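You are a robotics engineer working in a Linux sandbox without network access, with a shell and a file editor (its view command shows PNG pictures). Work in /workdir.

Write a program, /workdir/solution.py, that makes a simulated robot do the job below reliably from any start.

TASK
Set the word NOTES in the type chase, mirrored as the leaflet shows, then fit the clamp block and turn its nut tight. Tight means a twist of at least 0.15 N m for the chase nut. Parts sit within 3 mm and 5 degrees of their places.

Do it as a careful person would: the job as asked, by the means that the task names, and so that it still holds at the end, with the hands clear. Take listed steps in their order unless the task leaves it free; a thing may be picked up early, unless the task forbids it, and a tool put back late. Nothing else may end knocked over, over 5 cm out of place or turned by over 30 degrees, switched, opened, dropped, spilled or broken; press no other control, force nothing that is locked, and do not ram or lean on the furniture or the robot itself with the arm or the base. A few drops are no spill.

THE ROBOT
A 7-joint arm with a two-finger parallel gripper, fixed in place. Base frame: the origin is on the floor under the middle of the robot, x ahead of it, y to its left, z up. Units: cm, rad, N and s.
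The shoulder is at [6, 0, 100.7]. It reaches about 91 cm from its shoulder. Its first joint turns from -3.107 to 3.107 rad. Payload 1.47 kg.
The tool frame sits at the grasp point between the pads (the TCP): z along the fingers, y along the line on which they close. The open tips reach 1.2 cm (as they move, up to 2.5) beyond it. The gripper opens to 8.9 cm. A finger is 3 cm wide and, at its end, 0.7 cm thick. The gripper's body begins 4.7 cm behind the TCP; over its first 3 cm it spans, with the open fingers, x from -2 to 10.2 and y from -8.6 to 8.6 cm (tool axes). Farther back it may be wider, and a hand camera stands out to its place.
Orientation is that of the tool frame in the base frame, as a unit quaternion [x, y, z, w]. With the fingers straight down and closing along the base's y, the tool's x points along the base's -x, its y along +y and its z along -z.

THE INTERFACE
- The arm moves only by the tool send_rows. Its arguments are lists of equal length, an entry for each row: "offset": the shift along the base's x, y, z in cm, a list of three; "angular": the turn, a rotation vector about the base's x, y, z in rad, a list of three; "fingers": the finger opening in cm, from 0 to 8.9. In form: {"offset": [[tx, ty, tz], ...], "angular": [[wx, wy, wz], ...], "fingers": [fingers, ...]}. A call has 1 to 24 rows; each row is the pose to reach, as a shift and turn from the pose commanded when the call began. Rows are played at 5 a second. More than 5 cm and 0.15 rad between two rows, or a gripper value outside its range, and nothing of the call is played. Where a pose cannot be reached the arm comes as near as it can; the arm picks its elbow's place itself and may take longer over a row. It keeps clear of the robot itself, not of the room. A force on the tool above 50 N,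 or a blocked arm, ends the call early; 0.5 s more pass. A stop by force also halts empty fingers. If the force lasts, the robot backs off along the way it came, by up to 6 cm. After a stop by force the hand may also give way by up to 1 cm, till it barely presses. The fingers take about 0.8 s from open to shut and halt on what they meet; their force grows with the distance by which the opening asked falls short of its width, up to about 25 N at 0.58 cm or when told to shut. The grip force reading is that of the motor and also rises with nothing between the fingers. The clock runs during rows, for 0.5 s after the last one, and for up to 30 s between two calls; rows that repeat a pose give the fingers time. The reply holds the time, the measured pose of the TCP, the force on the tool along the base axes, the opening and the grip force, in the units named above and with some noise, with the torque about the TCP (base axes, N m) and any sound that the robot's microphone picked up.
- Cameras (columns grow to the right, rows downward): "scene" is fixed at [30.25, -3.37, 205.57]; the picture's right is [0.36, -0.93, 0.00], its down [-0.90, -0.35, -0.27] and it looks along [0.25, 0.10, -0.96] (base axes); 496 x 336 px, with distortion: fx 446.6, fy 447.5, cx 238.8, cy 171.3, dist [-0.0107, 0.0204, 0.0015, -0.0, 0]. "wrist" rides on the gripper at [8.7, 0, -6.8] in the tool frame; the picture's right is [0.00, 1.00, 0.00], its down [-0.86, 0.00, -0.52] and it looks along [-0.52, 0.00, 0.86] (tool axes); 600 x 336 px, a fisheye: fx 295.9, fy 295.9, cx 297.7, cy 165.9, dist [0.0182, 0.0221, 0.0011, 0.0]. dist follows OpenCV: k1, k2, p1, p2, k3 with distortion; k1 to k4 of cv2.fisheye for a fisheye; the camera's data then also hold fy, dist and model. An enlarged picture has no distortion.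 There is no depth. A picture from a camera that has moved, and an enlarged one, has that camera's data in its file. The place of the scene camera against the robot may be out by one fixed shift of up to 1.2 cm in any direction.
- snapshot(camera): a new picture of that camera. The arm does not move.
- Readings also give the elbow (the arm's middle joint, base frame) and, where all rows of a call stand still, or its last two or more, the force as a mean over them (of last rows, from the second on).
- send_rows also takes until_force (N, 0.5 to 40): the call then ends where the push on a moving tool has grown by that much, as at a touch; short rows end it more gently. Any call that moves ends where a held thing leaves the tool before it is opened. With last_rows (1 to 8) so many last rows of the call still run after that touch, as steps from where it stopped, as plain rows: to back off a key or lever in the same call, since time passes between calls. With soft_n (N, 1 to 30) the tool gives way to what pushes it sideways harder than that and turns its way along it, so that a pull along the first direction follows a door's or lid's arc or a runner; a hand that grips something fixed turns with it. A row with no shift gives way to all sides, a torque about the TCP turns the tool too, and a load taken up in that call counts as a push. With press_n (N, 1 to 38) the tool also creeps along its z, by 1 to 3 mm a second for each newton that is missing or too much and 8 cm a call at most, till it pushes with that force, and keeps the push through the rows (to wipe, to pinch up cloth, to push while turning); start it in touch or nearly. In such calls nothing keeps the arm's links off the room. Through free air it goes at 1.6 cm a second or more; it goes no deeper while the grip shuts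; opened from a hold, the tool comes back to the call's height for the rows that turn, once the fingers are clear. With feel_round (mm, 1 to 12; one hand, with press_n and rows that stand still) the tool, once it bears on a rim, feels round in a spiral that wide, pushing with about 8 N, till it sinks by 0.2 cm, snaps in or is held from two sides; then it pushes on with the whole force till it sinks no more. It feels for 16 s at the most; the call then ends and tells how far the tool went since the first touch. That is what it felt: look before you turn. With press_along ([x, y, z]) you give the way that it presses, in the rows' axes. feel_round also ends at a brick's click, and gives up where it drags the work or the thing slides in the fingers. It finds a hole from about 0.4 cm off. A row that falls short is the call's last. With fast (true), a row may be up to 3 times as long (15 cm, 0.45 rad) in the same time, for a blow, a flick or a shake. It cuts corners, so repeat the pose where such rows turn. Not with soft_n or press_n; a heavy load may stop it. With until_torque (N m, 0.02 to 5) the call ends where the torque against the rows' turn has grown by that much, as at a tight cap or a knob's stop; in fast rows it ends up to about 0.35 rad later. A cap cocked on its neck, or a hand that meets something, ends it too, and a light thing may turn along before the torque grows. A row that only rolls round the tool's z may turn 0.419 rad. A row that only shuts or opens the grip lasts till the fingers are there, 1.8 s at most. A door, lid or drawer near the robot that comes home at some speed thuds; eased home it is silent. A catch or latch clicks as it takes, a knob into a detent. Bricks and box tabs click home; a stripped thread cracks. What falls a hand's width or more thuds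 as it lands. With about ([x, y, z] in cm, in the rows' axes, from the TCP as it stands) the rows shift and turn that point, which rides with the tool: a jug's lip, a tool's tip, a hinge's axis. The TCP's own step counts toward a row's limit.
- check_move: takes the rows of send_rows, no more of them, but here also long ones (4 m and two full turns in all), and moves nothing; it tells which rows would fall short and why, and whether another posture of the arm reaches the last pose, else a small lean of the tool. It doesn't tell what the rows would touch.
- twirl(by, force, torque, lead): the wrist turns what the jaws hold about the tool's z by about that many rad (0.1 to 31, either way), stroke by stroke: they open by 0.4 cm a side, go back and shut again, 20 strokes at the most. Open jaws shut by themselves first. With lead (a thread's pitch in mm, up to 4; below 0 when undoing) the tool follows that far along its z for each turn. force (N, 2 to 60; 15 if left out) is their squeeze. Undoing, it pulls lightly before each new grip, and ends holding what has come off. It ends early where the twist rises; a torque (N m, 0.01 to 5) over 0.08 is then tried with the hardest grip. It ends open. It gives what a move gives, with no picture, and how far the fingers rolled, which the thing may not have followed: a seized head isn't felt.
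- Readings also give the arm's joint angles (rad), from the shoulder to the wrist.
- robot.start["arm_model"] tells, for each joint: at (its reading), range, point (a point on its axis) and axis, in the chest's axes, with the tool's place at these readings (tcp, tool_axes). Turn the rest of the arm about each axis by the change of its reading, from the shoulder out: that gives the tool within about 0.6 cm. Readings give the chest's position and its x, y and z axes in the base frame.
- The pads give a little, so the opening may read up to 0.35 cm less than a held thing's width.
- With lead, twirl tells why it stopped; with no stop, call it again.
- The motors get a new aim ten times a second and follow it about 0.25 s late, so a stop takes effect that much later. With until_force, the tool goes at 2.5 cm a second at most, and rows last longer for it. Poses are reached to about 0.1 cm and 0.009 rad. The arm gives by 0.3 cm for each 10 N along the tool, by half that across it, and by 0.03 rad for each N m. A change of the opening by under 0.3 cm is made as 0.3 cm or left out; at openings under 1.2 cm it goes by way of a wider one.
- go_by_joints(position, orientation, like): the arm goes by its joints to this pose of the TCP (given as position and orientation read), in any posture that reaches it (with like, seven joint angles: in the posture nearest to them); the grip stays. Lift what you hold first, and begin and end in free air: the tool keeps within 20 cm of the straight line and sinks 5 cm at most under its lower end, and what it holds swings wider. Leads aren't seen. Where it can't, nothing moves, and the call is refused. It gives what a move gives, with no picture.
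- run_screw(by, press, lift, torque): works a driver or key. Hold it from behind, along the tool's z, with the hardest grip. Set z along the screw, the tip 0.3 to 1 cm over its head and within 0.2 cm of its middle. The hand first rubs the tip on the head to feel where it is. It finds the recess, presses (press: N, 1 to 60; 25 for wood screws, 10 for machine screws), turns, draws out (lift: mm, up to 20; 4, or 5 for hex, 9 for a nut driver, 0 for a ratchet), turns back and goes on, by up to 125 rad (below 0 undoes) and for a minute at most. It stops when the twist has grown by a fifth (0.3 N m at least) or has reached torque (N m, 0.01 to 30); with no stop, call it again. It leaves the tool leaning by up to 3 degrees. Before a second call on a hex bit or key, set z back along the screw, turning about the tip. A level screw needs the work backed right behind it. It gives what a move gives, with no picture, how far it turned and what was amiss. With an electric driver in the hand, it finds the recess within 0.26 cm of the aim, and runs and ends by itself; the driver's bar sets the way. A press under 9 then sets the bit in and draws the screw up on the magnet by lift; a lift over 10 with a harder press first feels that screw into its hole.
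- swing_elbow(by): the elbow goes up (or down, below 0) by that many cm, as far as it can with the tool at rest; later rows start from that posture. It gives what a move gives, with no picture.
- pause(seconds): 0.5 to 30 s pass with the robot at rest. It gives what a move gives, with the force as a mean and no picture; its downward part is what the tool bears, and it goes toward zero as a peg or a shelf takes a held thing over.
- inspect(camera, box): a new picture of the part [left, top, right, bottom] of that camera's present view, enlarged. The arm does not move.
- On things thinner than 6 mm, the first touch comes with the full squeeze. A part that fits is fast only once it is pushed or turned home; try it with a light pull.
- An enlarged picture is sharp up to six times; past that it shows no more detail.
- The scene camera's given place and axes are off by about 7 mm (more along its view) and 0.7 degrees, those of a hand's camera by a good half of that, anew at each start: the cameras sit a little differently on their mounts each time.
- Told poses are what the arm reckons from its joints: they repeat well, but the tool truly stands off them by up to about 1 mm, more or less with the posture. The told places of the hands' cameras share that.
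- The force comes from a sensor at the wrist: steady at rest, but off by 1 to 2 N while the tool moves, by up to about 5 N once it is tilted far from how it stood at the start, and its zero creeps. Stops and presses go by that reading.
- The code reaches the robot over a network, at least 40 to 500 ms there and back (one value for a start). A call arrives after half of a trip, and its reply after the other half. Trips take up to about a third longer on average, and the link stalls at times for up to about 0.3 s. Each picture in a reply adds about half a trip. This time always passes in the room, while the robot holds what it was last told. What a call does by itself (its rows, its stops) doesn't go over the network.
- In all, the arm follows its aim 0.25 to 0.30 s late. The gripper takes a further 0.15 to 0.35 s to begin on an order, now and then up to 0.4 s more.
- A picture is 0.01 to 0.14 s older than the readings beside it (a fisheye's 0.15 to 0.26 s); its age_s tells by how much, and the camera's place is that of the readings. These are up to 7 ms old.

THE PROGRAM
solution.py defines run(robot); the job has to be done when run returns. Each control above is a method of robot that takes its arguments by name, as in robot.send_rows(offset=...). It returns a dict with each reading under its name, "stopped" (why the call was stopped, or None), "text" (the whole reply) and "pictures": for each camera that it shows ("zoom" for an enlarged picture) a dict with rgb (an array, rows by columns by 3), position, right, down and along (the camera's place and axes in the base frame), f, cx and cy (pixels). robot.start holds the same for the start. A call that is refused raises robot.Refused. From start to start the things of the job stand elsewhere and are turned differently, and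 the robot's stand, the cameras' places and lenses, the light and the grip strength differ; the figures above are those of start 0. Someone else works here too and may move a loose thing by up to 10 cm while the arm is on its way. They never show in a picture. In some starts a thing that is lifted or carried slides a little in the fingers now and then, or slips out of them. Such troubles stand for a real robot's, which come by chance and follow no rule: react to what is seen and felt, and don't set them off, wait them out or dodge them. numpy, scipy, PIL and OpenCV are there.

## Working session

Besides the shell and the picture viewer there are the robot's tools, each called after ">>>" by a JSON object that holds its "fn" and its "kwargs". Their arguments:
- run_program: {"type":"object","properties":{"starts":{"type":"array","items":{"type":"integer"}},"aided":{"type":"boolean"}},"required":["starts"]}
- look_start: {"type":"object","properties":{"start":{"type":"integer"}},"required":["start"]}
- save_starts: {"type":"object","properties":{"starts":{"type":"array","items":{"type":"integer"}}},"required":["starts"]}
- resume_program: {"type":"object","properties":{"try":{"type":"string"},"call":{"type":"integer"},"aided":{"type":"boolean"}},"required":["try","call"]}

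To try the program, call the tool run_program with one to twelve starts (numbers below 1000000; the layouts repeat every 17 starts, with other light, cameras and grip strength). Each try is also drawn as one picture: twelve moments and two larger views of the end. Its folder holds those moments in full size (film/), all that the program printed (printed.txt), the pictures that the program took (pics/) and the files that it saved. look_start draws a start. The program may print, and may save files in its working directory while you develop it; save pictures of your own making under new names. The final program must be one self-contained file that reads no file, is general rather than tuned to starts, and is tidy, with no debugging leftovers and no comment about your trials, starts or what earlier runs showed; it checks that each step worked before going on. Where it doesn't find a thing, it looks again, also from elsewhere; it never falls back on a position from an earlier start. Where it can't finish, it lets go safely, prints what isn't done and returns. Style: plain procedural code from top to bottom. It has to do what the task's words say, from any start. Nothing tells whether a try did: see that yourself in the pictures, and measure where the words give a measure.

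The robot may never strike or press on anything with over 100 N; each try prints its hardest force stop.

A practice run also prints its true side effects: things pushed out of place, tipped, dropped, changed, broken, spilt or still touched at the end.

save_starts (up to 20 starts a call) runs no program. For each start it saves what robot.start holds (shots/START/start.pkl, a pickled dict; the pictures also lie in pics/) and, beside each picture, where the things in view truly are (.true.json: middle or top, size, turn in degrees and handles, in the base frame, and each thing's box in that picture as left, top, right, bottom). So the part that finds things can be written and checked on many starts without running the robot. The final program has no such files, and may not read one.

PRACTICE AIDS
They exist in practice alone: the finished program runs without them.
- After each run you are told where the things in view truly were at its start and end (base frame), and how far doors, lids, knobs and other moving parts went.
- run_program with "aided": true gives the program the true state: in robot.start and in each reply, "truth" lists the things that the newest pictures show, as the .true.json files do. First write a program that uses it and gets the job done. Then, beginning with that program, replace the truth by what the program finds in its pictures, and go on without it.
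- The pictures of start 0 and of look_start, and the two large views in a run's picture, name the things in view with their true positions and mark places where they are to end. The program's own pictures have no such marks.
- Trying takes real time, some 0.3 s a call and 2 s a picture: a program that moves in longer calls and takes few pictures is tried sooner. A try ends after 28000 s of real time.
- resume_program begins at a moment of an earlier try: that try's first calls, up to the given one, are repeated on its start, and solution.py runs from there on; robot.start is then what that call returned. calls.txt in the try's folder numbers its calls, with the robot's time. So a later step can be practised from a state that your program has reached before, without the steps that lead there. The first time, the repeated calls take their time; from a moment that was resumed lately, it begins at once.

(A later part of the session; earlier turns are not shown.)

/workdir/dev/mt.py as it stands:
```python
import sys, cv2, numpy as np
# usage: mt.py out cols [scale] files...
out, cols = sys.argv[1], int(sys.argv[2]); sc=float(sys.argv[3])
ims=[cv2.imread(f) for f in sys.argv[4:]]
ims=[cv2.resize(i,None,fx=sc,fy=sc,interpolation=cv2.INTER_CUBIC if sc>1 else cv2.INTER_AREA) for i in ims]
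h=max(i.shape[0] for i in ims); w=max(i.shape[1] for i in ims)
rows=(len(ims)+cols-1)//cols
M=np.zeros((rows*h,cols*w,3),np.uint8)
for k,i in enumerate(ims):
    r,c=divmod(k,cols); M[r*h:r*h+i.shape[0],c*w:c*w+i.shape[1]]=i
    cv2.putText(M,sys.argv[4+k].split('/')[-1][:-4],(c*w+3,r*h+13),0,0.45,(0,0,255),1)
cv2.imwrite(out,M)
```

>>> {"fn": "run_program", "kwargs": {"starts": [1]}}

```text
start 1: the program ran to its end; ended at 111 s after 89 calls; force stops 0; side effects: none; picture: runs/006_start1/film.png
truly, at the start (base frame, cm): letter s type middle [70.1, 22.4, 75.7], turned -101.0 degrees; letter e type middle [65.9, 35.9, 75.7], turned -101.0 degrees; letter t type middle [72.0, 32.2, 75.7], turned -101.0 degrees; letter o type middle [64.0, 26.1, 75.7], turned -101.0 degrees; letter n type middle [63.1, 21.2, 75.7], turned -101.0 degrees; clamp block middle [73.8, -6.0, 75.5], turned -44.0 degrees; chase nut middle [64.2, -13.2, 74.7], turned -137.0 degrees; letter m type middle [65.0, 31.0, 75.7], turned -101.0 degrees; type tray middle [67.8, 27.9, 74.5], turned -101.0 degrees; letter h type middle [71.0, 27.3, 75.7], turned -101.0 degrees
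truly, at the end (base frame, cm): letter s type middle [70.1, 22.4, 75.7], turned -101.0 degrees; letter e type middle [65.9, 35.9, 75.7], turned -101.0 degrees; letter t type middle [72.0, 32.2, 75.7], turned -101.0 degrees; letter o type middle [64.0, 26.1, 75.7], turned -101.0 degrees; letter n type middle [63.1, 21.2, 75.7], turned -101.0 degrees; clamp block middle [73.8, -6.0, 75.5], turned -44.0 degrees; chase nut middle [64.2, -13.2, 74.7], turned -137.0 degrees; type chase middle [65.8, 3.0, 75.8], turned -90.0 degrees; type tray middle [67.8, 27.9, 74.5], turned -101.0 degrees; letter h type middle [71.0, 27.3, 75.7], turned -101.0 degrees; letter m type middle [65.0, 31.0, 75.7], turned -101.0 degrees; leaflet middle [91.9, -4.7, 87.3], turned -89.0 degrees
rce on the tool changed by as much as was asked; the commanded pose now lies on the row's line, as far along as the tool got
3.3 3.28 0.2 [55.03, 5.05, 77.48] [55.0, 5.03, 76.61] [-0.2, -0.2, 0.6] [55.0, 5.03, 76.62] [-0.2, -0.1, 0.4]
stopped stopped in row 7: the force on the tool changed by as much as was asked; the commanded pose now lies on the row's line, as far along as the tool got
2.5 2.48 0.1 [54.98, 5.02, 77.47] [55.01, 5.02, 76.65] [0.1, -0.2, 0.3] [55.01, 5.02, 76.65] [0.0, -0.2, 0.1]
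stopped stopped in row 8: the force on the tool changed by as much as was asked; the commanded pose now lies on the row's line, as far along as the tool got
1.9 1.89 0.1 [54.97, 5.01, 77.41] [54.94, 5.0, 76.65] [-0.1, -0.1, 0.7] [54.95, 5.0, 76.66] [0.0, -0.2, 0.5]
stopped stopped in row 7: the force on the tool changed by as much as was asked; the commanded pose now lies on the row's line, as far along as the tool got
1.2 1.2 0.1 [55.04, 4.95, 77.51] [55.02, 4.97, 76.67] [0.0, -0.1, 0.5] [55.01, 4.97, 76.67] [-0.1, -0.1, 0.4]
stopped stopped in row 9: the force on the tool changed by as much as was asked; the commanded pose now lies on the row's line, as far along as the tool got
0 0.0 18.2 [55.0, 4.97, 77.52] [55.0, 5.0, 76.57] [-0.2, -0.2, 0.8] [55.0, 5.0, 76.58] [-0.1, -0.2, 0.5]
t: 98.9
position: [55.0, 5.0, 76.57]
orientation: [0.707, 0.705, 0.038, -0.038]
wrist_force: [-0.2, -0.2, 0.8]
moment: [0.02, 0.02, 0.0]
grip_width: 0.0
grasp_force: 18.3
joint angles: [0.271, 0.412, -0.197, 2.154, 0.333, 0.599, -1.758]
elbow: [22.09, 3.4, 125.51]
joints allow a turn about the tool's z of: [5.236, -2.269]
chest position: [-0.0, -0.02, 100.72]
chest axes: [[1.0, 0.0, 0.0], [0.0, 1.0, 0.0], [0.0, 0.0, 1.0]]
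stopped in row 9: the force on the tool changed by as much as was asked; the commanded pose now lies on the row's line, as far along as the tool got
0.59 times; it has an f, cx and cy of its own (600, 600, 3) 174.3
0.02 [55.04, 5.01, 79.99] [0.707, 0.705, 0.039, -0.038]
0.02 [55.05, 5.01, 79.99] [0.707, 0.705, 0.039, -0.038]
0.02 [55.05, 5.01, 79.99] [0.707, 0.705, 0.039, -0.038]
-0.02 [55.05, 5.01, 79.99] [0.707, 0.705, 0.039, -0.038]
-0.02 [55.05, 5.01, 79.99] [0.707, 0.705, 0.039, -0.038]
-0.02 [55.05, 5.01, 79.99] [0.707, 0.705, 0.039, -0.038]
0.05 [55.05, 5.01, 79.99] [0.707, 0.705, 0.039, -0.038]
-0.05 [55.05, 5.01, 79.99] [0.707, 0.705, 0.039, -0.038]
0.1 [55.12, 5.14, 79.99] [0.704, 0.708, 0.039, -0.038]
-0.1 [55.04, 5.01, 80.0] [0.707, 0.705, 0.039, -0.038]
```

```bash
cd /workdir; cut -c1-200 runs/006_start1/printed.txt | head -14; python3 - <<'E'
import pickle, numpy as np
from scipy.spatial.transform import Rotation as Rot
np.set_printoptions(precision=3,suppress=True,linewidth=200)
log=pickle.load(open('runs/006_start1/e3.pkl','rb'))
for t,r,z in log:
    R=Rot.from_quat(r['orientation']).as_matrix()
    print(t,r['position'],Rot.from_matrix(R@np.diag([-1,1,-1.])).as_euler('ZYX',degrees=True),r['joint angles'],r['stopped'],z['f'],R.T@(z['position']-r['position']))
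E
P=runs/006_start1/pics; Z=($(ls $P/*zoom.png)); python3 dev/mt.py pics/a.png 4 0.7 ${Z[@]:7:12}
```

```text
stopped stopped in row 16: the force on the tool changed by as much as was asked; the commanded pose now lies on the row's line, as far along as the tool got
8.9 8.88 0.0 [54.77, 4.04, 77.49] [54.76, 4.05, 75.37] [0.1, -0.3, 0.6] [54.76, 4.06, 75.37] [0.1, -0.2, 0.5]
stopped stopped in row 11: the force on the tool changed by as much as was asked; the commanded pose now lies on the row's line, as far along as the tool got
6 6.01 0.0 [54.98, 4.98, 77.48] [55.03, 4.97, 76.25] [-0.1, -0.3, 0.7] [55.03, 4.98, 76.26] [0.0, -0.3, 0.4]
stopped stopped in row 9: the force on the tool changed by as much as was asked; the commanded pose now lies on the row's line, as far along as the tool got
4.5 4.49 0.2 [54.98, 5.03, 77.53] [54.98, 5.01, 76.51] [-0.1, -0.1, 0.6] [54.98, 5.01, 76.51] [-0.1, -0.3, 0.4]
stopped stopped in row 8: the force on the tool changed by as much as was asked; the commanded pose now lies on the row's line, as far along as the tool got
3.3 3.28 0.2 [55.03, 5.05, 77.48] [55.0, 5.03, 76.61] [-0.2, -0.2, 0.6] [55.0, 5.03, 76.62] [-0.2, -0.1, 0.4]
stopped stopped in row 7: the force on the tool changed by as much as was asked; the commanded pose now lies on the row's line, as far along as the tool got
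2.5 2.48 0.1 [54.98, 5.02, 77.47] [55.01, 5.02, 76.65] [0.1, -0.2, 0.3] [55.01, 5.02, 76.65] [0.0, -0.2, 0.1]
stopped stopped in row 8: the force on the tool changed by as much as was asked; the commanded pose now lies on the row's line, as far along as the tool got
1.9 1.89 0.1 [54.97, 5.01, 77.41] [54.94, 5.0, 76.65] [-0.1, -0.1, 0.7] [54.95, 5.0, 76.66] [0.0, -0.2, 0.5]
stopped stopped in row 7: the force on the tool changed by as much as was asked; the commanded pose now lies on the row's line, as far along as the tool got
1.2 1.2 0.1 [55.04, 4.95, 77.51] [55.02, 4.97, 76.67] [0.0, -0.1, 0.5] [55.01, 4.97, 76.67] [-0.1, -0.1, 0.4]
spin [65.81, 3.01, 90.01] [-20.036   0.093  -0.133] [0.229, 0.503, -0.225, 1.567, 0.122, 1.087, -2.817] None 577.4 [ 8.634 -0.041 -6.656]
spin [65.83, 2.98, 90.01] [-64.934   0.061   0.097] [0.311, 0.513, -0.328, 1.569, 0.183, 1.089, -2.072] None 577.6 [ 8.605 -0.008 -6.641]
spin [65.81, 3.02, 90.05] [-109.79     0.188    0.132] [0.424, 0.536, -0.475, 1.569, 0.267, 1.1, -1.34] None 580.1 [ 8.626  0.033 -6.652]
spin [65.81, 2.96, 90.02] [-154.93     0.224    0.05 ] [0.538, 0.574, -0.627, 1.564, 0.365, 1.119, -0.611] None 577.6 [ 8.666  0.04  -6.636]
spin [65.81, 3.0, 90.0] [159.964   0.      0.   ] [0.618, 0.614, -0.742, 1.555, 0.442, 1.147, 0.133] None 577.4 [ 8.68  -0.015 -6.65 ]
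spin [65.79, 3.02, 90.01] [114.75   -0.027  -0.255] [0.712, 0.672, -0.883, 1.552, 0.548, 1.178, 0.86] None 574.9 [ 8.686 -0.032 -6.654]
spin [65.83, 3.04, 90.0] [69.89   0.037 -0.253] [0.792, 0.747, -1.021, 1.543, 0.661, 1.225, 1.583] None 577.6 [ 8.673 -0.03  -6.634]
near [65.82, 8.65, 85.78] [-89.919  -0.081   0.081] [0.454, 0.592, -0.387, 1.59, 0.25, 1.009, -1.581] None 1505.6 [ 8.651  0.012 -6.642]
near [65.8, 3.63, 85.24] [-89.919  -0.081   0.081] [0.379, 0.581, -0.391, 1.625, 0.251, 0.984, -1.669] None 1492.2 [ 8.651  0.002 -6.632]
near [65.8, -0.4, 84.26] [-89.919  -0.081   0.081] [0.312, 0.592, -0.389, 1.639, 0.26, 0.962, -1.74] None 1493.9 [ 8.631  0.012 -6.632]
N [62.37, 17.26, 84.68] [-101.271   31.158    0.059] [0.288, 0.454, -0.147, 1.883, 0.852, 0.798, -1.822] None 2238.2 [ 8.588 -0.012 -6.703]
O [63.22, 22.16, 84.65] [-100.958   31.151   -0.022] [0.342, 0.504, -0.113, 1.813, 0.84, 0.764, -1.735] None 2238.2 [ 8.572  0.008 -6.656]
M [64.25, 27.11, 84.65] [-100.958   31.151   -0.022] [0.429, 0.572, -0.127, 1.714, 0.838, 0.752, -1.648] None 2238.2 [ 8.572 -0.    -6.679]
E [65.13, 32.05, 84.62] [-100.958   31.151   -0.022] [0.482, 0.648, -0.11, 1.6, 0.806, 0.74, -1.543] None 2238.2 [ 8.603  0.016 -6.684]
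Eside [65.99, 36.62, 84.47] [-101.054   -5.123    0.089] [0.616, 1.312, -0.316, 0.307, 0.237, 1.593, -0.855] None 2238.2 [ 8.657  0.012 -6.71 ]
T [71.02, 27.37, 84.67] [-100.87    37.302    0.271] [0.22, 0.771, 0.059, 1.417, 0.784, 0.805, -1.639] None 2238.2 [ 8.551 -0.018 -6.686]
H [69.96, 22.51, 84.67] [-100.87    37.302    0.271] [0.141, 0.702, 0.065, 1.524, 0.803, 0.822, -1.73] None 2238.2 [ 8.581  0.01  -6.7  ]
S [69.11, 17.6, 84.67] [-100.87    37.302    0.271] [0.063, 0.653, 0.059, 1.595, 0.812, 0.857, -1.81] None 2238.2 [ 8.56   0.002 -6.691]
Sside [70.16, 23.13, 84.52] [-101.047   -5.299   -0.058] [0.501, 0.969, -0.258, 0.948, 0.138, 1.293, -1.072] None 2238.2 [ 8.642  0.038 -6.647]
('fing', 8.9) [54.77, 4.04, 77.49] [-90.073   6.158   0.158] [0.253, 0.382, -0.201, 2.166, 0.321, 0.616, -1.766] None 445.8 [ 8.627  0.019 -6.683]
('fing', 6) [54.98, 4.98, 77.48] [-90.073   6.158   0.158] [0.298, 0.391, -0.229, 2.155, 0.339, 0.62, -1.761] None 659.6 [ 8.633  0.008 -6.652]
('fing', 4.5) [54.98, 5.03, 77.53] [-90.073   6.158   0.158] [0.295, 0.389, -0.223, 2.155, 0.335, 0.621, -1.756] None 808.1 [ 8.626  0.008 -6.673]
('fing', 3.3) [55.03, 5.05, 77.48] [-89.996   6.243   0.081] [0.29, 0.391, -0.218, 2.154, 0.333, 0.62, -1.756] None 969.6 [ 8.623  0.02  -6.642]
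('fing', 2.5) [54.98, 5.02, 77.47] [-90.073   6.158   0.158] [0.286, 0.389, -0.216, 2.155, 0.33, 0.62, -1.754] None 1107.1 [ 8.625  0.028 -6.663]
('fing', 1.9) [54.97, 5.01, 77.41] [-90.073   6.158   0.158] [0.284, 0.391, -0.213, 2.155, 0.328, 0.618, -1.752] None 1216.4 [ 8.637  0.028 -6.682]
('fing', 1.2) [55.04, 4.95, 77.51] [-90.158   6.243   0.073] [0.279, 0.389, -0.211, 2.154, 0.326, 0.621, -1.752] None 1233.2 [ 8.614 -0.013 -6.653]
('fing', 0) [55.0, 4.97, 77.52] [-90.158   6.243   0.073] [0.278, 0.389, -0.208, 2.154, 0.325, 0.62, -1.751] None 1233.2 [ 8.631  0.007 -6.621]
```

View /workdir/pics/a.png

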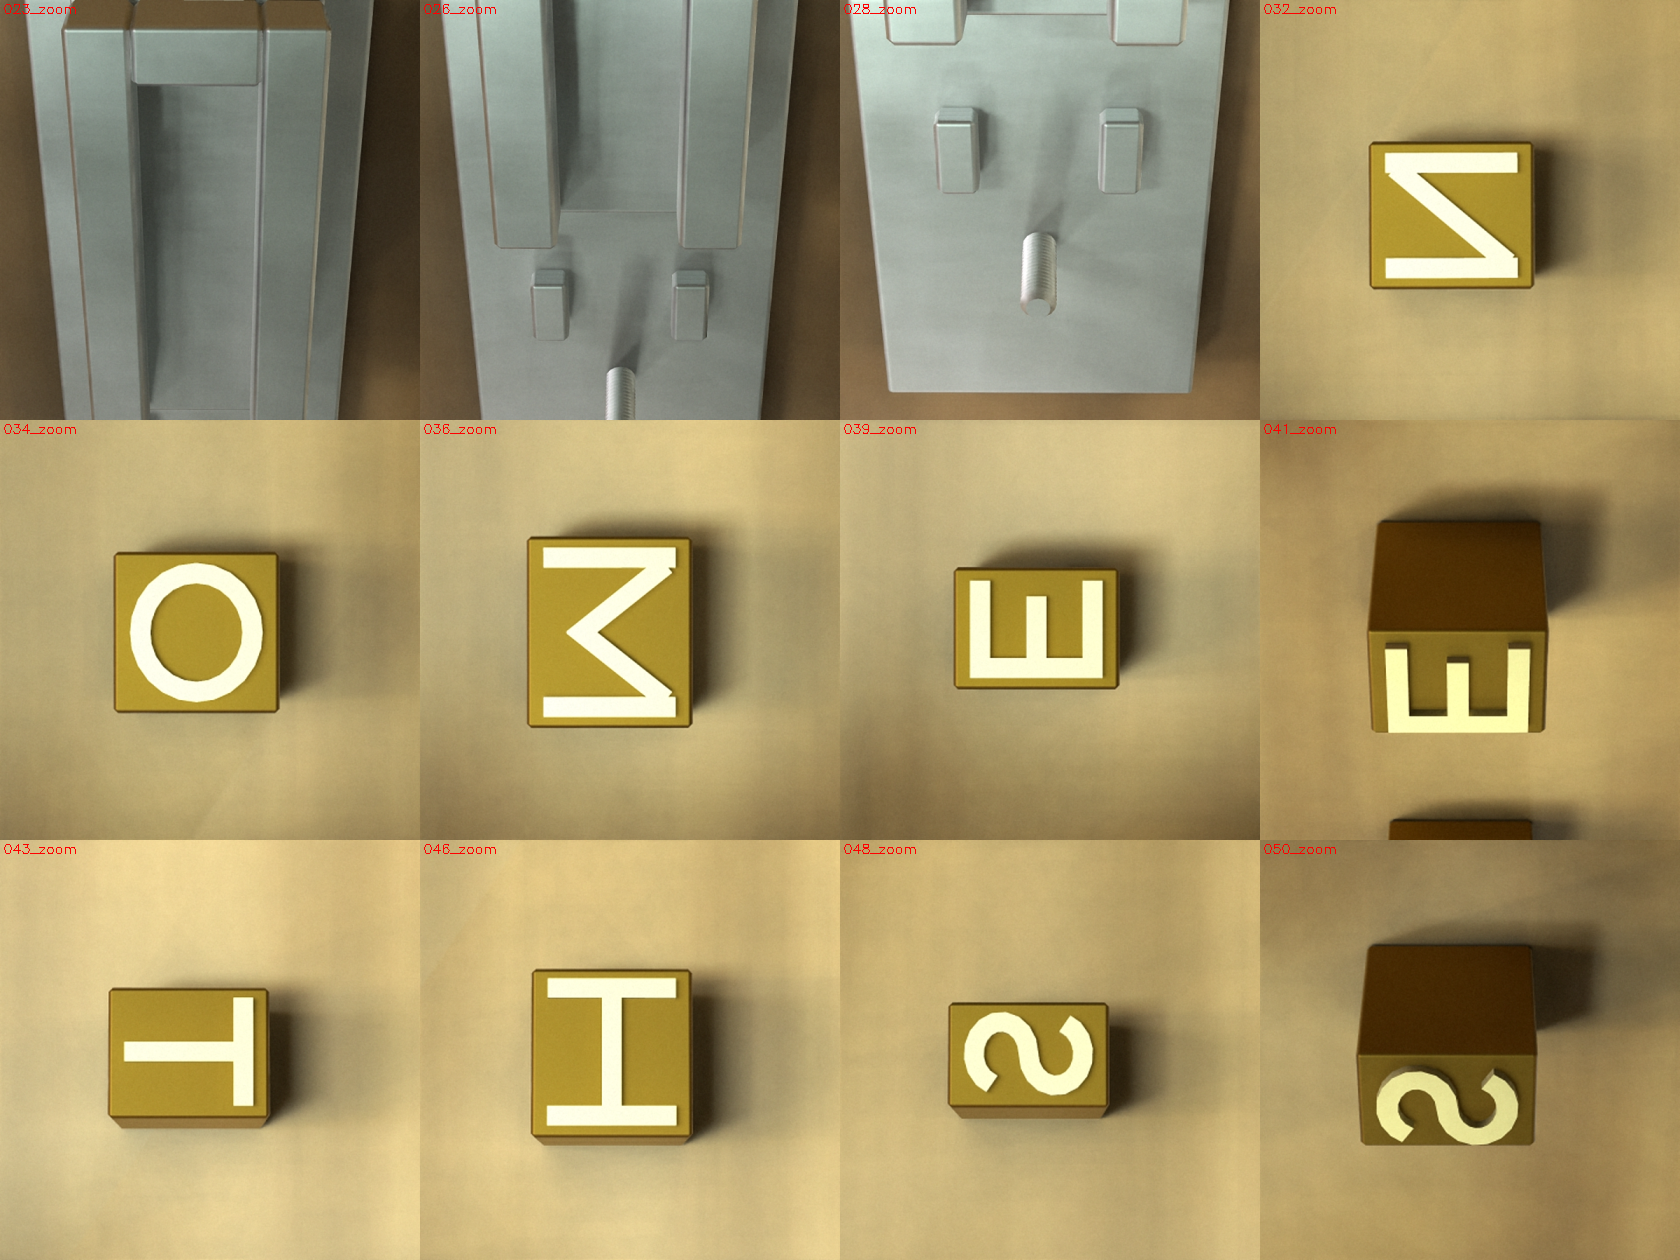

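```bash
cd /workdir; P=runs/006_start1/pics; Z=($(ls $P/*zoom.png)); python3 dev/mt.py pics/a.png 3 0.7 ${Z[19]} ${Z[21]} ${Z[24]} ${Z[26]} ${Z[27]} runs/006_start1/film/09*.png
```

```text
(no output)
```

View /workdir/pics/a.png

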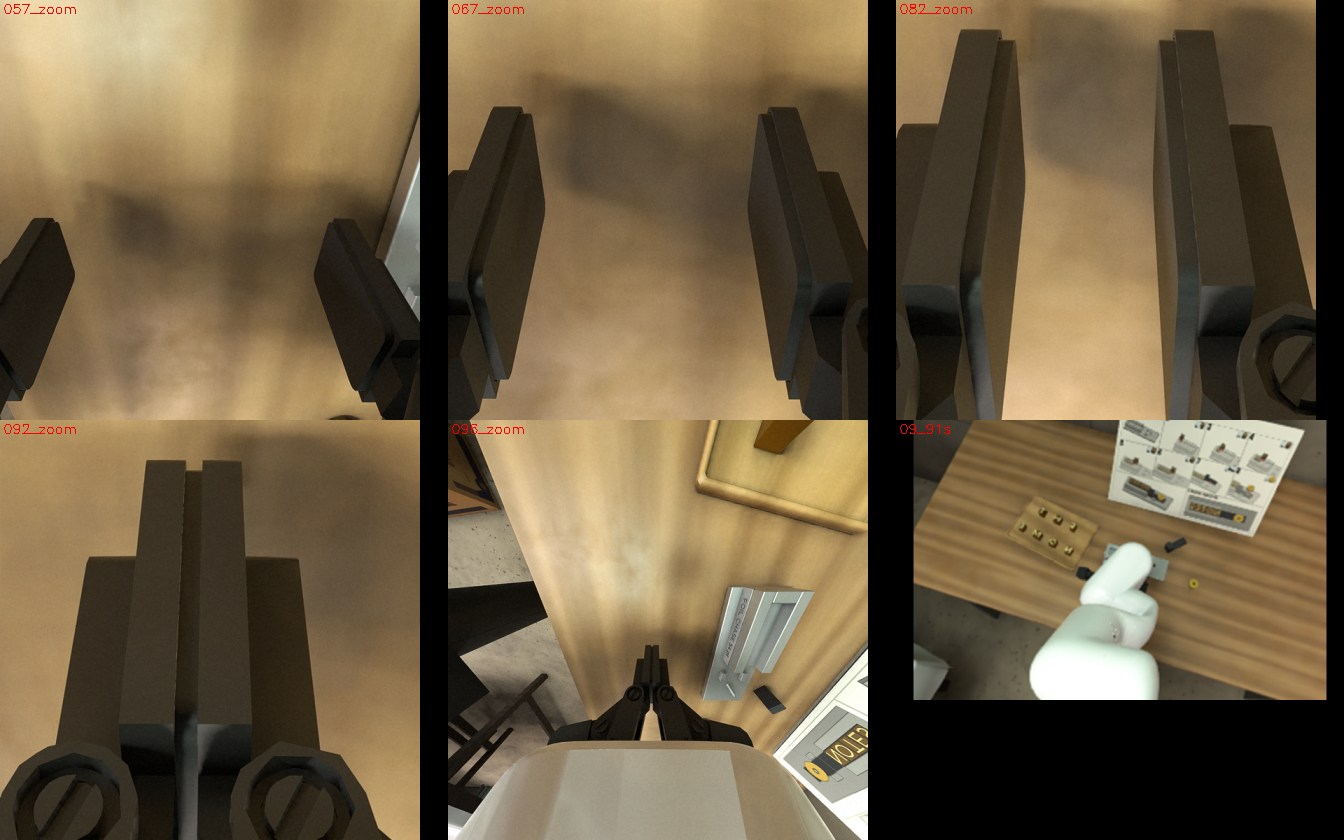

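```bash
cd /workdir; cat > dev/geo.py <<'E'
import pickle, numpy as np, sys, cv2
sys.path.insert(0,'dev')
from scipy.optimize import least_squares
from scipy.ndimage import map_coordinates, gaussian_filter1d
from scipy.spatial.transform import Rotation as Rot
np.set_printoptions(precision=3,suppress=True,linewidth=200)
def box_segs(b,bev):
    lo,hi=np.array(b[0::2],float),np.array(b[1::2],float); out=[]
    I=np.eye(3)
    for ax in range(3):
        for s in(-1,1):
            if ax==2 and s<0: continue
            for ax2 in range(3):
                if ax2==ax: continue
                ax3=3-ax-ax2
                for s2 in(-1,1):
                    if ax2==2 and s2<0: continue
                    a=np.zeros(3); a[ax]=hi[ax] if s>0 else lo[ax]; a[ax2]=hi[ax2]-bev if s2>0 else lo[ax2]+bev
                    c=a.copy(); a[ax3]=lo[ax3]+bev; c[ax3]=hi[ax3]-bev
                    out.append(np.r_[a,c,s*I[ax],s*I[ax]+s2*I[ax2]])
    return out
def ring(cx,cy,z,r,n=32,slope=None):
    t=np.linspace(0,2*np.pi,n+1); r=r/np.cos(np.pi/n); P=np.stack([cx+r*np.cos(t),cy+r*np.sin(t),0*t+z],1)
    tm=(t[1:]+t[:-1])/2
    N=np.tile([0,0,1.],(n,1)) if slope is None else np.stack([np.cos(tm),np.sin(tm),0*tm+slope],1)
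    return list(np.hstack([P[:-1],P[1:],N,N]))
def hidden(P,eye,boxes,sh):
    d=eye-P; h=np.zeros(len(P),bool)
    for b in boxes:
        lo,hi=np.array(b[0::2])+sh,np.array(b[1::2])-sh
        t1,t2=(lo-P)/(d+1e-12),(hi-P)/(d+1e-12)
        h|=np.minimum(t1,t2).max(1).clip(0)<np.maximum(t1,t2).min(1).clip(max=1)
    return h
def camx(c,x):
    M=np.stack([c['right'],c['down'],c['along']],1)
    return c['position']+M@x[:3], M@Rot.from_rotvec(x[3:6]).as_matrix()
def prj(c,x,P):
    e,M=camx(c,x); q=(P-e)@M
    return q[:,:2]/q[:,2:]*c['f']+[c['cx'],c['cy']]
def world(pose,P): return P@Rot.from_euler('z',pose[3]).as_matrix().T+pose[:3]
def fit(views,model,p0,pose,he,free_he=True,reaches=(8,5,3,2,2,1.5),fixed=(),out=None,step=.15):
    names=[k for k in p0 if k not in fixed]; p=dict(p0)
    S,B=model(p); S=np.array(S)
    cnt=np.maximum(1,(np.linalg.norm(S[:,3:6]-S[:,:3],axis=1)/step).astype(int))
    si=np.repeat(np.arange(len(S)),cnt); ft=np.concatenate([(np.arange(n)+.5)/n for n in cnt])[:,None]
    def pts(p):
        S=np.array(model(p)[0])[si]; return S[:,:3]*(1-ft)+S[:,3:6]*ft,S
    nv=len(views); dv=np.zeros((nv,2))
    for reach in reaches:
        P,S=pts(p); B=model(p)[1]; obs=[]
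        for k,c in enumerate(views):
            e,M=camx(c,he); el=Rot.from_euler('z',-pose[3]).apply(e-pose[:3])
            v=el-P; vis=(((S[:,6:9]*v).sum(1)>0)|((S[:,9:]*v).sum(1)>0))&~hidden(P,el,B,.06)
            uv=prj(c,he,world(pose,P))+dv[k]; t=prj(c,he,world(pose,P+1e-3*(S[:,3:6]-S[:,:3])))+dv[k]-uv; t/=np.linalg.norm(t,axis=1)[:,None]+1e-12
            vis&=(uv>10).all(1)&(uv<590).all(1); i=np.flatnonzero(vis); uv,t=uv[i],t[i]; n=t[:,::-1]*[1,-1]
            s=np.arange(-reach-2,reach+2.01,.25); im=np.sqrt(c['rgb'].astype(np.float32))*16
            G=uv[:,None,None]+s[None,:,None,None]*n[:,None,None]+np.arange(-2,3)[None,None,:,None]*t[:,None,None]
            pr=cv2.remap(im,G[...,0].reshape(len(i),-1).astype('f4'),G[...,1].reshape(len(i),-1).astype('f4'),cv2.INTER_CUBIC).reshape(len(i),len(s),5,3).mean(2)
            g=np.linalg.norm(gaussian_filter1d(pr,2.4,axis=1,order=1),axis=2)*4
            pk=(g[:,1:-1]>g[:,:-2])&(g[:,1:-1]>=g[:,2:])&(g[:,1:-1]>4)
            sc=np.where(pk&(abs(s[1:-1])<=reach),np.sqrt(g[:,1:-1])*np.exp(-2*(s[1:-1]/reach)**2),0); j=sc.argmax(1)+1; ok=sc.max(1)>0
            r=np.arange(len(i)); a,b,cc=g[r,j-1],g[r,j],g[r,j+1]; off=s[j]+.25*.5*(a-cc)/(a-2*b+cc-1e-9)
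            obs.append((i[ok],(uv+off[:,None]*n)[ok],n[ok]))
        def unpack(x):
            return dict(p,**dict(zip(names,x[10+2*nv:]))),x[:4],(x[4:10] if free_he else he),x[10:10+2*nv].reshape(-1,2)
        def res(x):
            q,po,h,d=unpack(x); W=world(po,pts(q)[0])
            o=[((prj(c,h,W[i])+d[k]-u)*n).sum(1) for k,(c,(i,u,n)) in enumerate(zip(views,obs))]
            return np.concatenate(o+[x[4:7]/.5,x[7:10]/.01,(x[10+2*nv:]-[p0[k] for k in names])/.3]+[np.repeat(d[k]/(c['f']/529),30)*.35 for k,c in enumerate(views)])
        x=least_squares(res,np.r_[pose,he,dv.ravel(),[p[k] for k in names]],loss='cauchy',f_scale=max(.4,reach/5),x_scale='jac',max_nfev=12).x
        p,pose,he,dv=unpack(x)
    print('med',np.median(abs(res(x))),'pose',pose,np.degrees(pose[3]),'he',he[:3],np.degrees(he[3:])); print({k:round(float(v),3) for k,v in p.items()}); print(dv.ravel())
    if out:
        ims=[]
        for k,(c,(i,u,n)) in enumerate(zip(views,obs)):
            im=c['rgb'][:,:,::-1].copy()
            for q in prj(c,he,world(pose,pts(p)[0][i]))+dv[k]: cv2.circle(im,tuple(np.round(q).astype(int)),0,(0,0,255),-1)
            cv2.imwrite(f'pics/{out}{k}.png',im)
    return p,pose,he
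def chase(p):
    B=[(-p['L'],p['L'],-p['W'],p['W'],0,p['zb']),(p['x0'],p['x1'],-p['wo'],p['wo'],p['zb'],p['zf']),
       (p['x0'],p['x1'],p['wi'],p['wo'],p['zf'],p['zt']),(p['x0'],p['x1'],-p['wo'],-p['wi'],p['zf'],p['zt']),(p['x0'],p['xe'],-p['wi'],p['wi'],p['zf'],p['zt']),
       (p['g0'],p['g1'],p['gi'],p['go'],p['zb'],p['zg']),(p['g0'],p['g1'],-p['go'],-p['gi'],p['zb'],p['zg'])]
    S=sum([box_segs(b,p['bev']) for b in B],[])+ring(p['sx'],0,p['sz'],p['sr'],16)
    return S,B
L2=pickle.load(open('runs/005_start1/e2.pkl','rb')); Z2=[r['pictures']['zoom'] for t,b,r in L2 if b!='full']
L3=pickle.load(open('runs/006_start1/e3.pkl','rb')); Z3=[z for t,r,z in L3]
if __name__=='__main__':
    p0=dict(L=8.5,W=3,zb=.8,x0=-8.5,x1=.15,wo=2.0,wi=.98,zf=2.35,zt=3.4,xe=-7.5,g0=2.3,g1=3.5,gi=1.05,go=1.65,zg=1.4,sx=5,sz=2.55,sr=.2,bev=.05)
    he=np.array([0.26,-0.17,0.25,-0.0075,-0.0017,-0.0052])
    p,pose,he=fit(Z2[:8]+Z3[:7],chase,p0,np.array([65.8,3,74,-np.pi/2]),he,fixed=('bev','sr','L'),reaches=(6,4,3,2),step=.3)
    p,pose,he=fit(Z2[:8]+Z3[:10],chase,p,pose,he,reaches=(4,3,2,2,1.5),out='c',step=.2)
    pickle.dump((p,pose,he),open('dev/chase.pkl','wb'))
E
time python3 dev/geo.py; python3 dev/mt.py pics/a.png 3 1 pics/c15.png pics/c17.png pics/c6.png
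```

```text
med 0.32760868433700663 pose [65.801  2.982 73.999 -1.574] -90.16932977039272 he [ 0.279 -0.243  0.273] [-0.554 -0.049 -0.033]
{'L': 8.5, 'W': 2.999, 'zb': 0.819, 'x0': -8.487, 'x1': 0.103, 'wo': 1.979, 'wi': 1.027, 'zf': 2.18, 'zt': 3.405, 'xe': -7.515, 'g0': 2.212, 'g1': 3.578, 'gi': 1.054, 'go': 1.662, 'zg': 1.378, 'sx': 4.967, 'sz': 2.731, 'sr': 0.2, 'bev': 0.05}
[ 0.097  0.152 -0.368  0.007 -0.413 -0.427  0.41  -0.186 -0.464  0.264 -0.315 -0.116 -0.083 -0.319 -0.041  0.474 -0.082 -0.194 -0.261  0.19   0.395  0.873  0.894  0.451 -0.028 -0.039  0.862 -0.501
  0.023 -0.613]
med 0.2297351066348401 pose [65.788  2.958 73.991 -1.573] -90.14297504114016 he [ 0.354 -0.187  0.297] [-0.41  -0.259 -0.077]
{'L': 8.469, 'W': 2.994, 'zb': 0.759, 'x0': -8.454, 'x1': 0.067, 'wo': 1.933, 'wi': 1.062, 'zf': 2.189, 'zt': 3.409, 'xe': -7.577, 'g0': 2.218, 'g1': 3.503, 'gi': 1.089, 'go': 1.624, 'zg': 1.412, 'sx': 4.936, 'sz': 2.734, 'sr': 0.187, 'bev': 0.0}
[ 0.028 -0.09   0.082 -0.415 -0.296 -0.346  0.722 -0.072 -0.522  0.535 -0.613  0.264 -0.547 -0.162 -0.114  0.12  -0.258  0.042 -0.274  0.235  0.309  0.592  0.596  0.086 -0.853 -0.146  0.25  -0.769
 -0.492 -0.631  0.184  0.093  2.037 -0.35   4.4    4.193]
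real	0m22.135s
user	0m35.731s
sys	0m0.476s
```

View /workdir/pics/a.png

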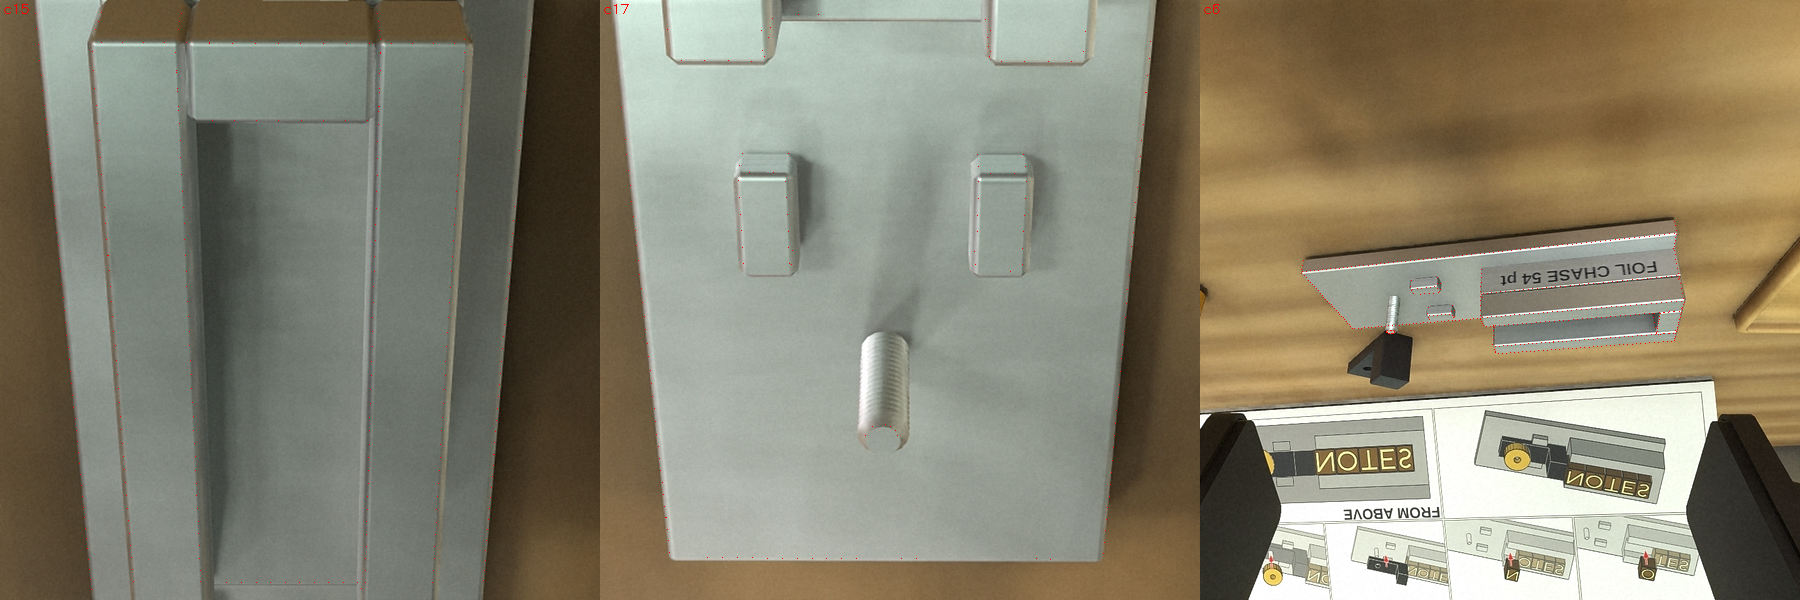

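```bash
cd /workdir; sed -i 's/^            e,M=camx(c,he); el=/            reach=reach0*(c["f"]\/529)**.7\n            e,M=camx(c,he); el=/; s/^    for reach in reaches:/    for reach0 in reaches:/; s/f_scale=max(.4,reach\/5)/f_scale=max(.4,reach0\/4)/' dev/geo.py
cat > dev/geo2.py <<'E'
from geo import *
p0=dict(L=8.5,W=3,zb=.8,x0=-8.5,x1=.1,wo=2.0,wi=1.0,zf=2.2,zt=3.4,xe=-7.5,g0=2.2,g1=3.6,gi=1.05,go=1.65,zg=1.4,sx=5,sz=2.75,sr=.2,bev=.07)
he=np.array([0.28,-0.24,0.27,-0.0095,-0.001,-0.001])
p,pose,he=fit(Z2[:8]+Z3[:10],chase,p0,np.array([65.8,2.98,74,-np.pi/2]),he,fixed=list(p0),reaches=(5,3,2),step=.3)
p,pose,he=fit(Z2[:8]+Z3[:10],chase,p,pose,he,fixed=('bev','L'),reaches=(1.5,1.2,1),out='c',step=.15)
fit(Z3[7:10],chase,p,pose,he,free_he=False,fixed=('L','zb','zf','zt','zg','sz'),reaches=(1.2,1,1,1),out='n',step=.05)
pickle.dump((p,pose,he),open('dev/chase.pkl','wb'))
def block(p):
    B=[(-p['L'],p['xh'],-p['w'],p['w'],0,p['h']),(p['xh']-.5,p['L'],-p['wt'],p['wt'],0,p['t'])]
    return box_segs(B[0],p['bev'])+box_segs(B[1],0)+ring(p['hx'],0,p['t'],p['hr'],16),B
fit(Z2[8:12],block,dict(L=3.1,xh=-1.3,w=.95,wt=.95,h=3,t=.6,hx=1.65,hr=.4,bev=.05),np.array([73.8,-6,74,np.radians(-44)]),he,free_he=False,reaches=(8,5,3,2,1.5),fixed=('bev',),out='b',step=.1)
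def nut(p):
    B=[(-.85,.85,-.85,.85,0,p['h'])]
    return ring(0,0,p['h'],p['r'],24)+ring(0,0,0,p['r'],24,0)+ring(0,0,p['h'],p['hr'],12),B
fit(Z2[12:16],nut,dict(r=1.22,h=1.4,hr=.3),np.array([64.2,-13.2,74,0]),he,free_he=False,reaches=(8,5,3,2,1.5),out='u',step=.1)
E
time python3 dev/geo2.py;  python3 dev/mt.py pics/a.png 3 1 pics/n0.png pics/n2.png pics/b0.png pics/b1.png pics/b3.png pics/u3.png
```

```text
med 0.3256073544803335 pose [65.798  2.981 74.034 -1.575] -90.25425465052675 he [ 0.321 -0.202  0.28 ] [-0.447 -0.171  0.038]
{'L': 8.5, 'W': 3.0, 'zb': 0.8, 'x0': -8.5, 'x1': 0.1, 'wo': 2.0, 'wi': 1.0, 'zf': 2.2, 'zt': 3.4, 'xe': -7.5, 'g0': 2.2, 'g1': 3.6, 'gi': 1.05, 'go': 1.65, 'zg': 1.4, 'sx': 5.0, 'sz': 2.75, 'sr': 0.2, 'bev': 0.07}
[-0.262 -0.41  -0.182  0.003 -0.779 -0.764  0.416 -0.207 -0.404  0.137 -0.445 -0.13  -0.506 -0.774 -0.284  0.045 -0.034 -0.141 -0.387  0.     0.224  0.686  0.907  0.206  0.124 -0.348  0.79  -0.952
 -0.175 -0.727 -0.286  1.744  1.82   1.403  3.16   5.928]
med 0.27597288007708665 pose [65.791  2.979 74.023 -1.577] -90.3574012153317 he [ 0.363 -0.202  0.298] [-0.454 -0.296  0.108]
{'L': 8.5, 'W': 2.992, 'zb': 0.819, 'x0': -8.494, 'x1': 0.099, 'wo': 2.002, 'wi': 0.996, 'zf': 2.221, 'zt': 3.408, 'xe': -7.489, 'g0': 2.191, 'g1': 3.598, 'gi': 1.035, 'go': 1.669, 'zg': 1.375, 'sx': 4.952, 'sz': 2.725, 'sr': 0.188, 'bev': 0.07}
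[-0.237 -0.376 -0.097 -0.104 -0.626 -0.709  1.075 -0.409 -0.527  0.152 -0.621 -0.031 -0.513 -0.707 -0.381 -0.121  0.011  0.027 -0.004  0.13   0.4    0.593  0.956  0.087  0.023 -0.485  0.486 -0.736
 -0.342 -0.272 -0.21   1.328  2.402  0.692  0.56   2.483]
med 0.769043195678763 pose [65.791  2.979 74.023 -1.577] -90.3574012153317 he [ 0.363 -0.202  0.298] [-0.454 -0.296  0.108]
{'L': 8.5, 'W': 2.992, 'zb': 0.819, 'x0': -8.494, 'x1': 0.099, 'wo': 2.002, 'wi': 0.996, 'zf': 2.221, 'zt': 3.408, 'xe': -7.489, 'g0': 2.191, 'g1': 3.598, 'gi': 1.035, 'go': 1.669, 'zg': 1.375, 'sx': 4.952, 'sz': 2.725, 'sr': 0.188, 'bev': 0.07}
[0. 0. 0. 0. 0. 0.]
med 0.297495609371782 pose [73.836 -6.006 75.031 -0.782] -44.833062322988454 he [ 0.363 -0.202  0.298] [-0.454 -0.296  0.108]
{'L': 3.074, 'xh': -1.495, 'w': 0.943, 'wt': 0.936, 'h': 1.795, 't': -0.418, 'hx': 1.517, 'hr': 0.372, 'bev': 0.05}
[-0.25   0.425  0.772 -0.729 -0.512 -0.312 -1.767  0.885]
med 0.15475802098833394 pose [ 64.238 -13.207  74.274  -0.061] -3.5035200516494776 he [ 0.363 -0.202  0.298] [-0.454 -0.296  0.108]
{'r': 1.246, 'h': 1.104, 'hr': 0.328}
[-0.499  0.16   1.075 -1.357 -1.276 -2.016  0.227 -0.048]
real	0m16.376s
user	0m27.022s
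sys	0m0.340s
```

View /workdir/pics/a.png

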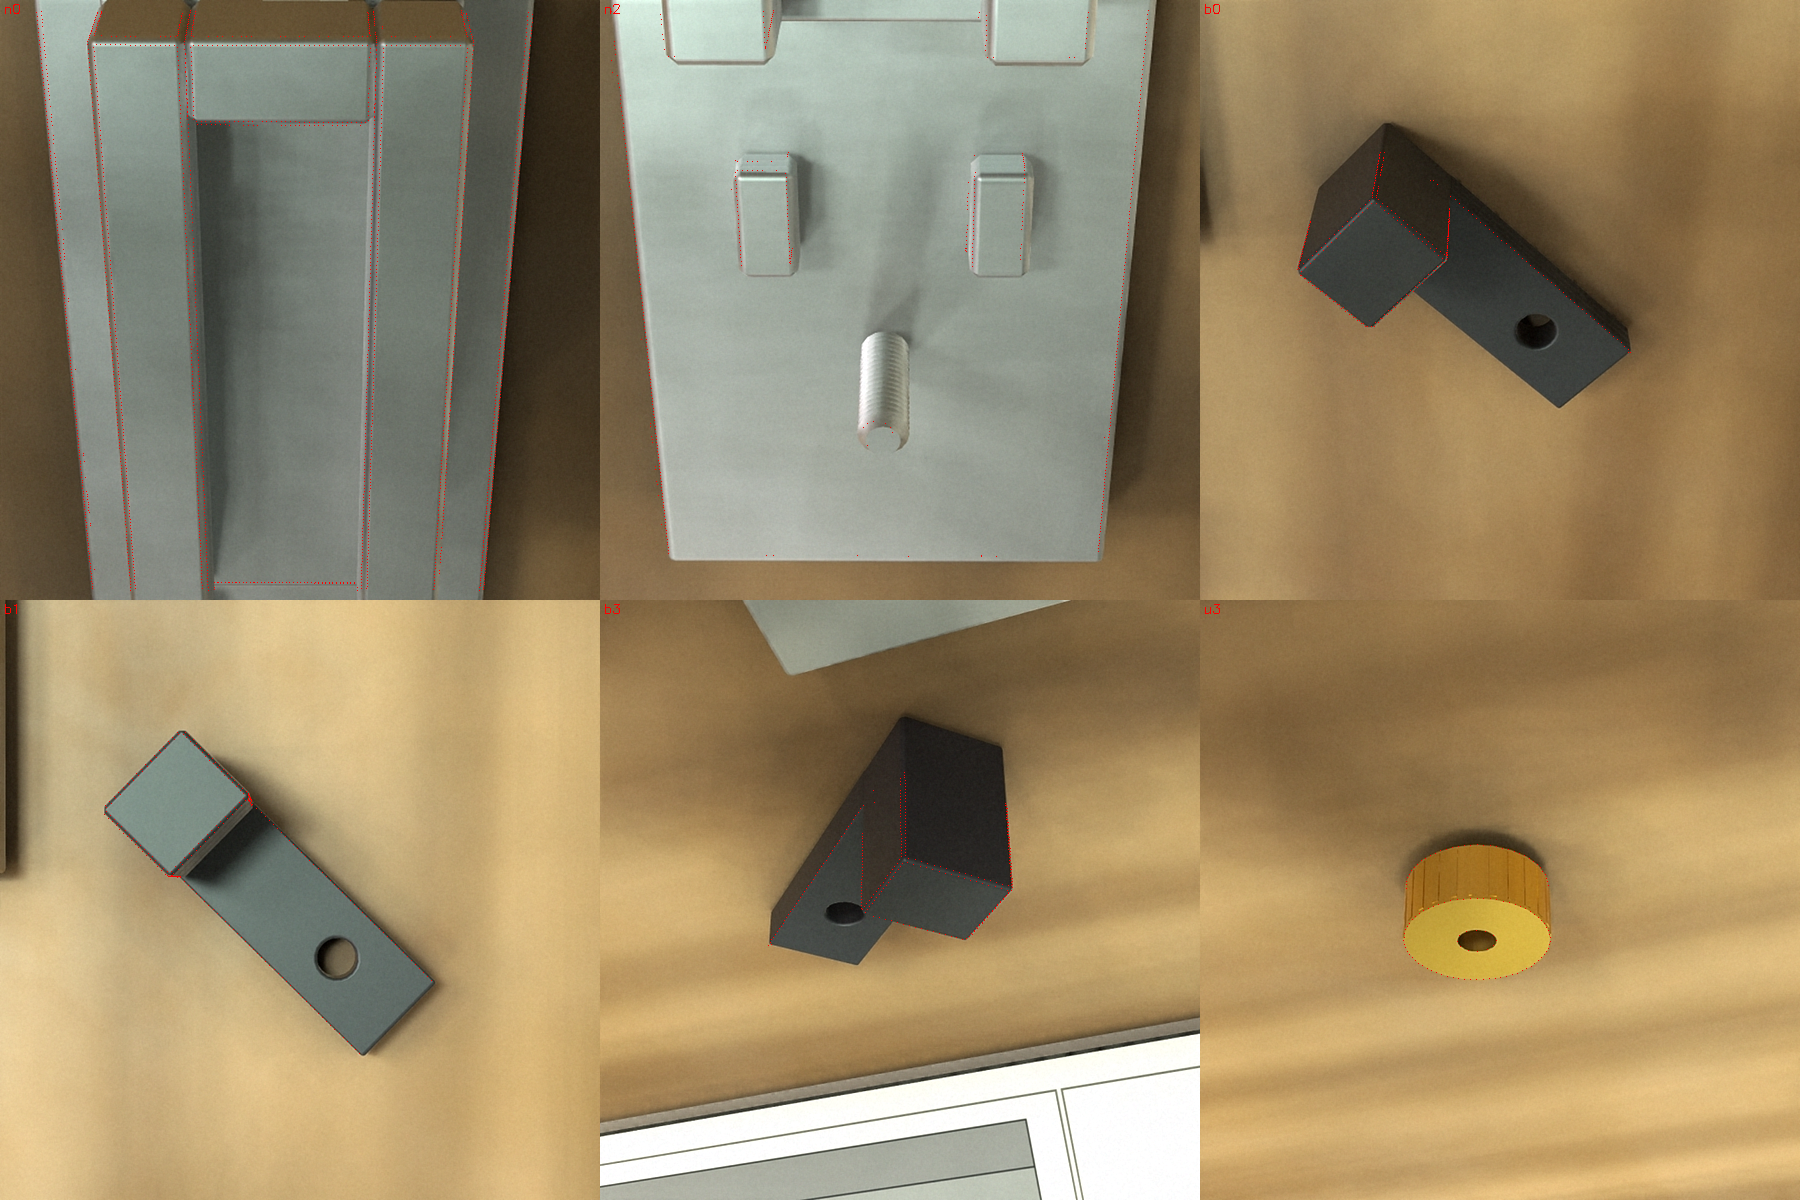

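```bash
cd /workdir; cat > dev/geo3.py <<'E'
from geo import *
M0=np.array([[0,1,0],[-.856,0,-.517],[-.517,0,.856]]).T
for t,r,z in L3[:22]:
    R=Rot.from_quat(r['orientation']).as_matrix(); M=np.stack([z['right'],z['down'],z['along']],1)
    Rt=M@M0.T
    print(t,np.degrees(Rot.from_matrix(R.T@Rt).as_rotvec()), Rt.T@(z['position']-r['position']),z['age_s'])
p,pose,he=pickle.load(open('dev/chase.pkl','rb'))
def block(p):
    B=[(-p['L'],p['xh'],-p['w'],p['w'],0,p['h']),(p['xh']-.5,p['L'],-p['wt'],p['wt'],0,p['t'])]
    return box_segs(B[0],p['bev'])+box_segs(B[1],0)+ring(p['hx'],0,p['t'],p['hr'],16),B
for t in (.6,.8):
  fit(Z2[8:12],block,dict(L=3.1,xh=-1.3,w=.95,wt=.95,h=2.9,t=t,hx=1.65,hr=.37,bev=.05),np.array([73.8,-6,74,np.radians(-44)]),he,free_he=False,reaches=(12,8,5,3,2,1.5,1),fixed=('bev','h'),out='b',step=.1)
E
python3 dev/geo3.py; python3 dev/mt.py pics/a.png 4 0.75 pics/b0.png pics/b1.png pics/b2.png pics/b3.png
```

```text
spin [-0.023  0.021  0.073] [ 8.636 -0.05  -6.653] 0.186
spin [0.1   0.019 0.073] [ 8.607 -0.031 -6.638] 0.201
spin [ 0.101 -0.082  0.115] [ 8.617  0.003 -6.664] 0.206
spin [ 0.031 -0.092  0.132] [ 8.655  0.016 -6.651] 0.211
spin [-0.049 -0.026  0.093] [ 8.677 -0.023 -6.654] 0.193
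spin [-0.147  0.069  0.052] [ 8.694 -0.023 -6.644] 0.198
spin [0.027 0.028 0.078] [ 8.676 -0.045 -6.631] 0.179
near [ 0.022 -0.081  0.07 ] [ 8.641 -0.002 -6.654] 0.18
near [ 0.039 -0.086  0.075] [ 8.641 -0.014 -6.645] 0.187
near [ 0.04  -0.084  0.082] [ 8.622 -0.005 -6.645] 0.194
N [-0.054 -0.112  0.031] [ 8.575 -0.01  -6.72 ] 0.184
O [-0.077 -0.081  0.164] [ 8.562 -0.008 -6.668] 0.19
M [-0.119 -0.078  0.167] [ 8.563 -0.012 -6.691] 0.197
E [-0.106 -0.082  0.167] [ 8.593  0.002 -6.696] 0.18
Eside [ 0.05  -0.087  0.096] [ 8.646 -0.008 -6.723] 0.2
T [-0.103 -0.072  0.088] [ 8.543 -0.019 -6.696] 0.208
H [-0.073 -0.076  0.069] [ 8.572  0.007 -6.711] 0.181
S [-0.061 -0.075  0.073] [ 8.551 -0.002 -6.702] 0.198
Sside [ 0.019 -0.109  0.133] [ 8.63   0.015 -6.664] 0.203
('fing', 8.9) [0.051 0.02  0.094] [ 8.63  -0.001 -6.681] 0.199
('fing', 6) [0.068 0.01  0.09 ] [ 8.635 -0.013 -6.651] 0.192
('fing', 4.5) [ 0.072 -0.006  0.104] [ 8.625 -0.015 -6.674] 0.184
med 0.2727338866596294 pose [73.847 -6.01  73.92  -0.782] -44.83208401895255 he [ 0.363 -0.202  0.298] [-0.454 -0.296  0.108]
{'L': 3.078, 'xh': -1.499, 'w': 0.944, 'wt': 0.936, 'h': 2.9, 't': 0.686, 'hx': 1.517, 'hr': 0.373, 'bev': 0.05}
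[-0.867  0.38  -0.146 -1.248 -0.543 -0.66  -1.823  0.802]
med 0.2800013907845231 pose [73.846 -6.009 73.921 -0.782] -44.824309160039896 he [ 0.363 -0.202  0.298] [-0.454 -0.296  0.108]
{'L': 3.078, 'xh': -1.497, 'w': 0.944, 'wt': 0.936, 'h': 2.9, 't': 0.688, 'hx': 1.518, 'hr': 0.372, 'bev': 0.05}
[-0.782  0.383 -0.13  -1.205 -0.588 -0.699 -1.872  0.735]
```

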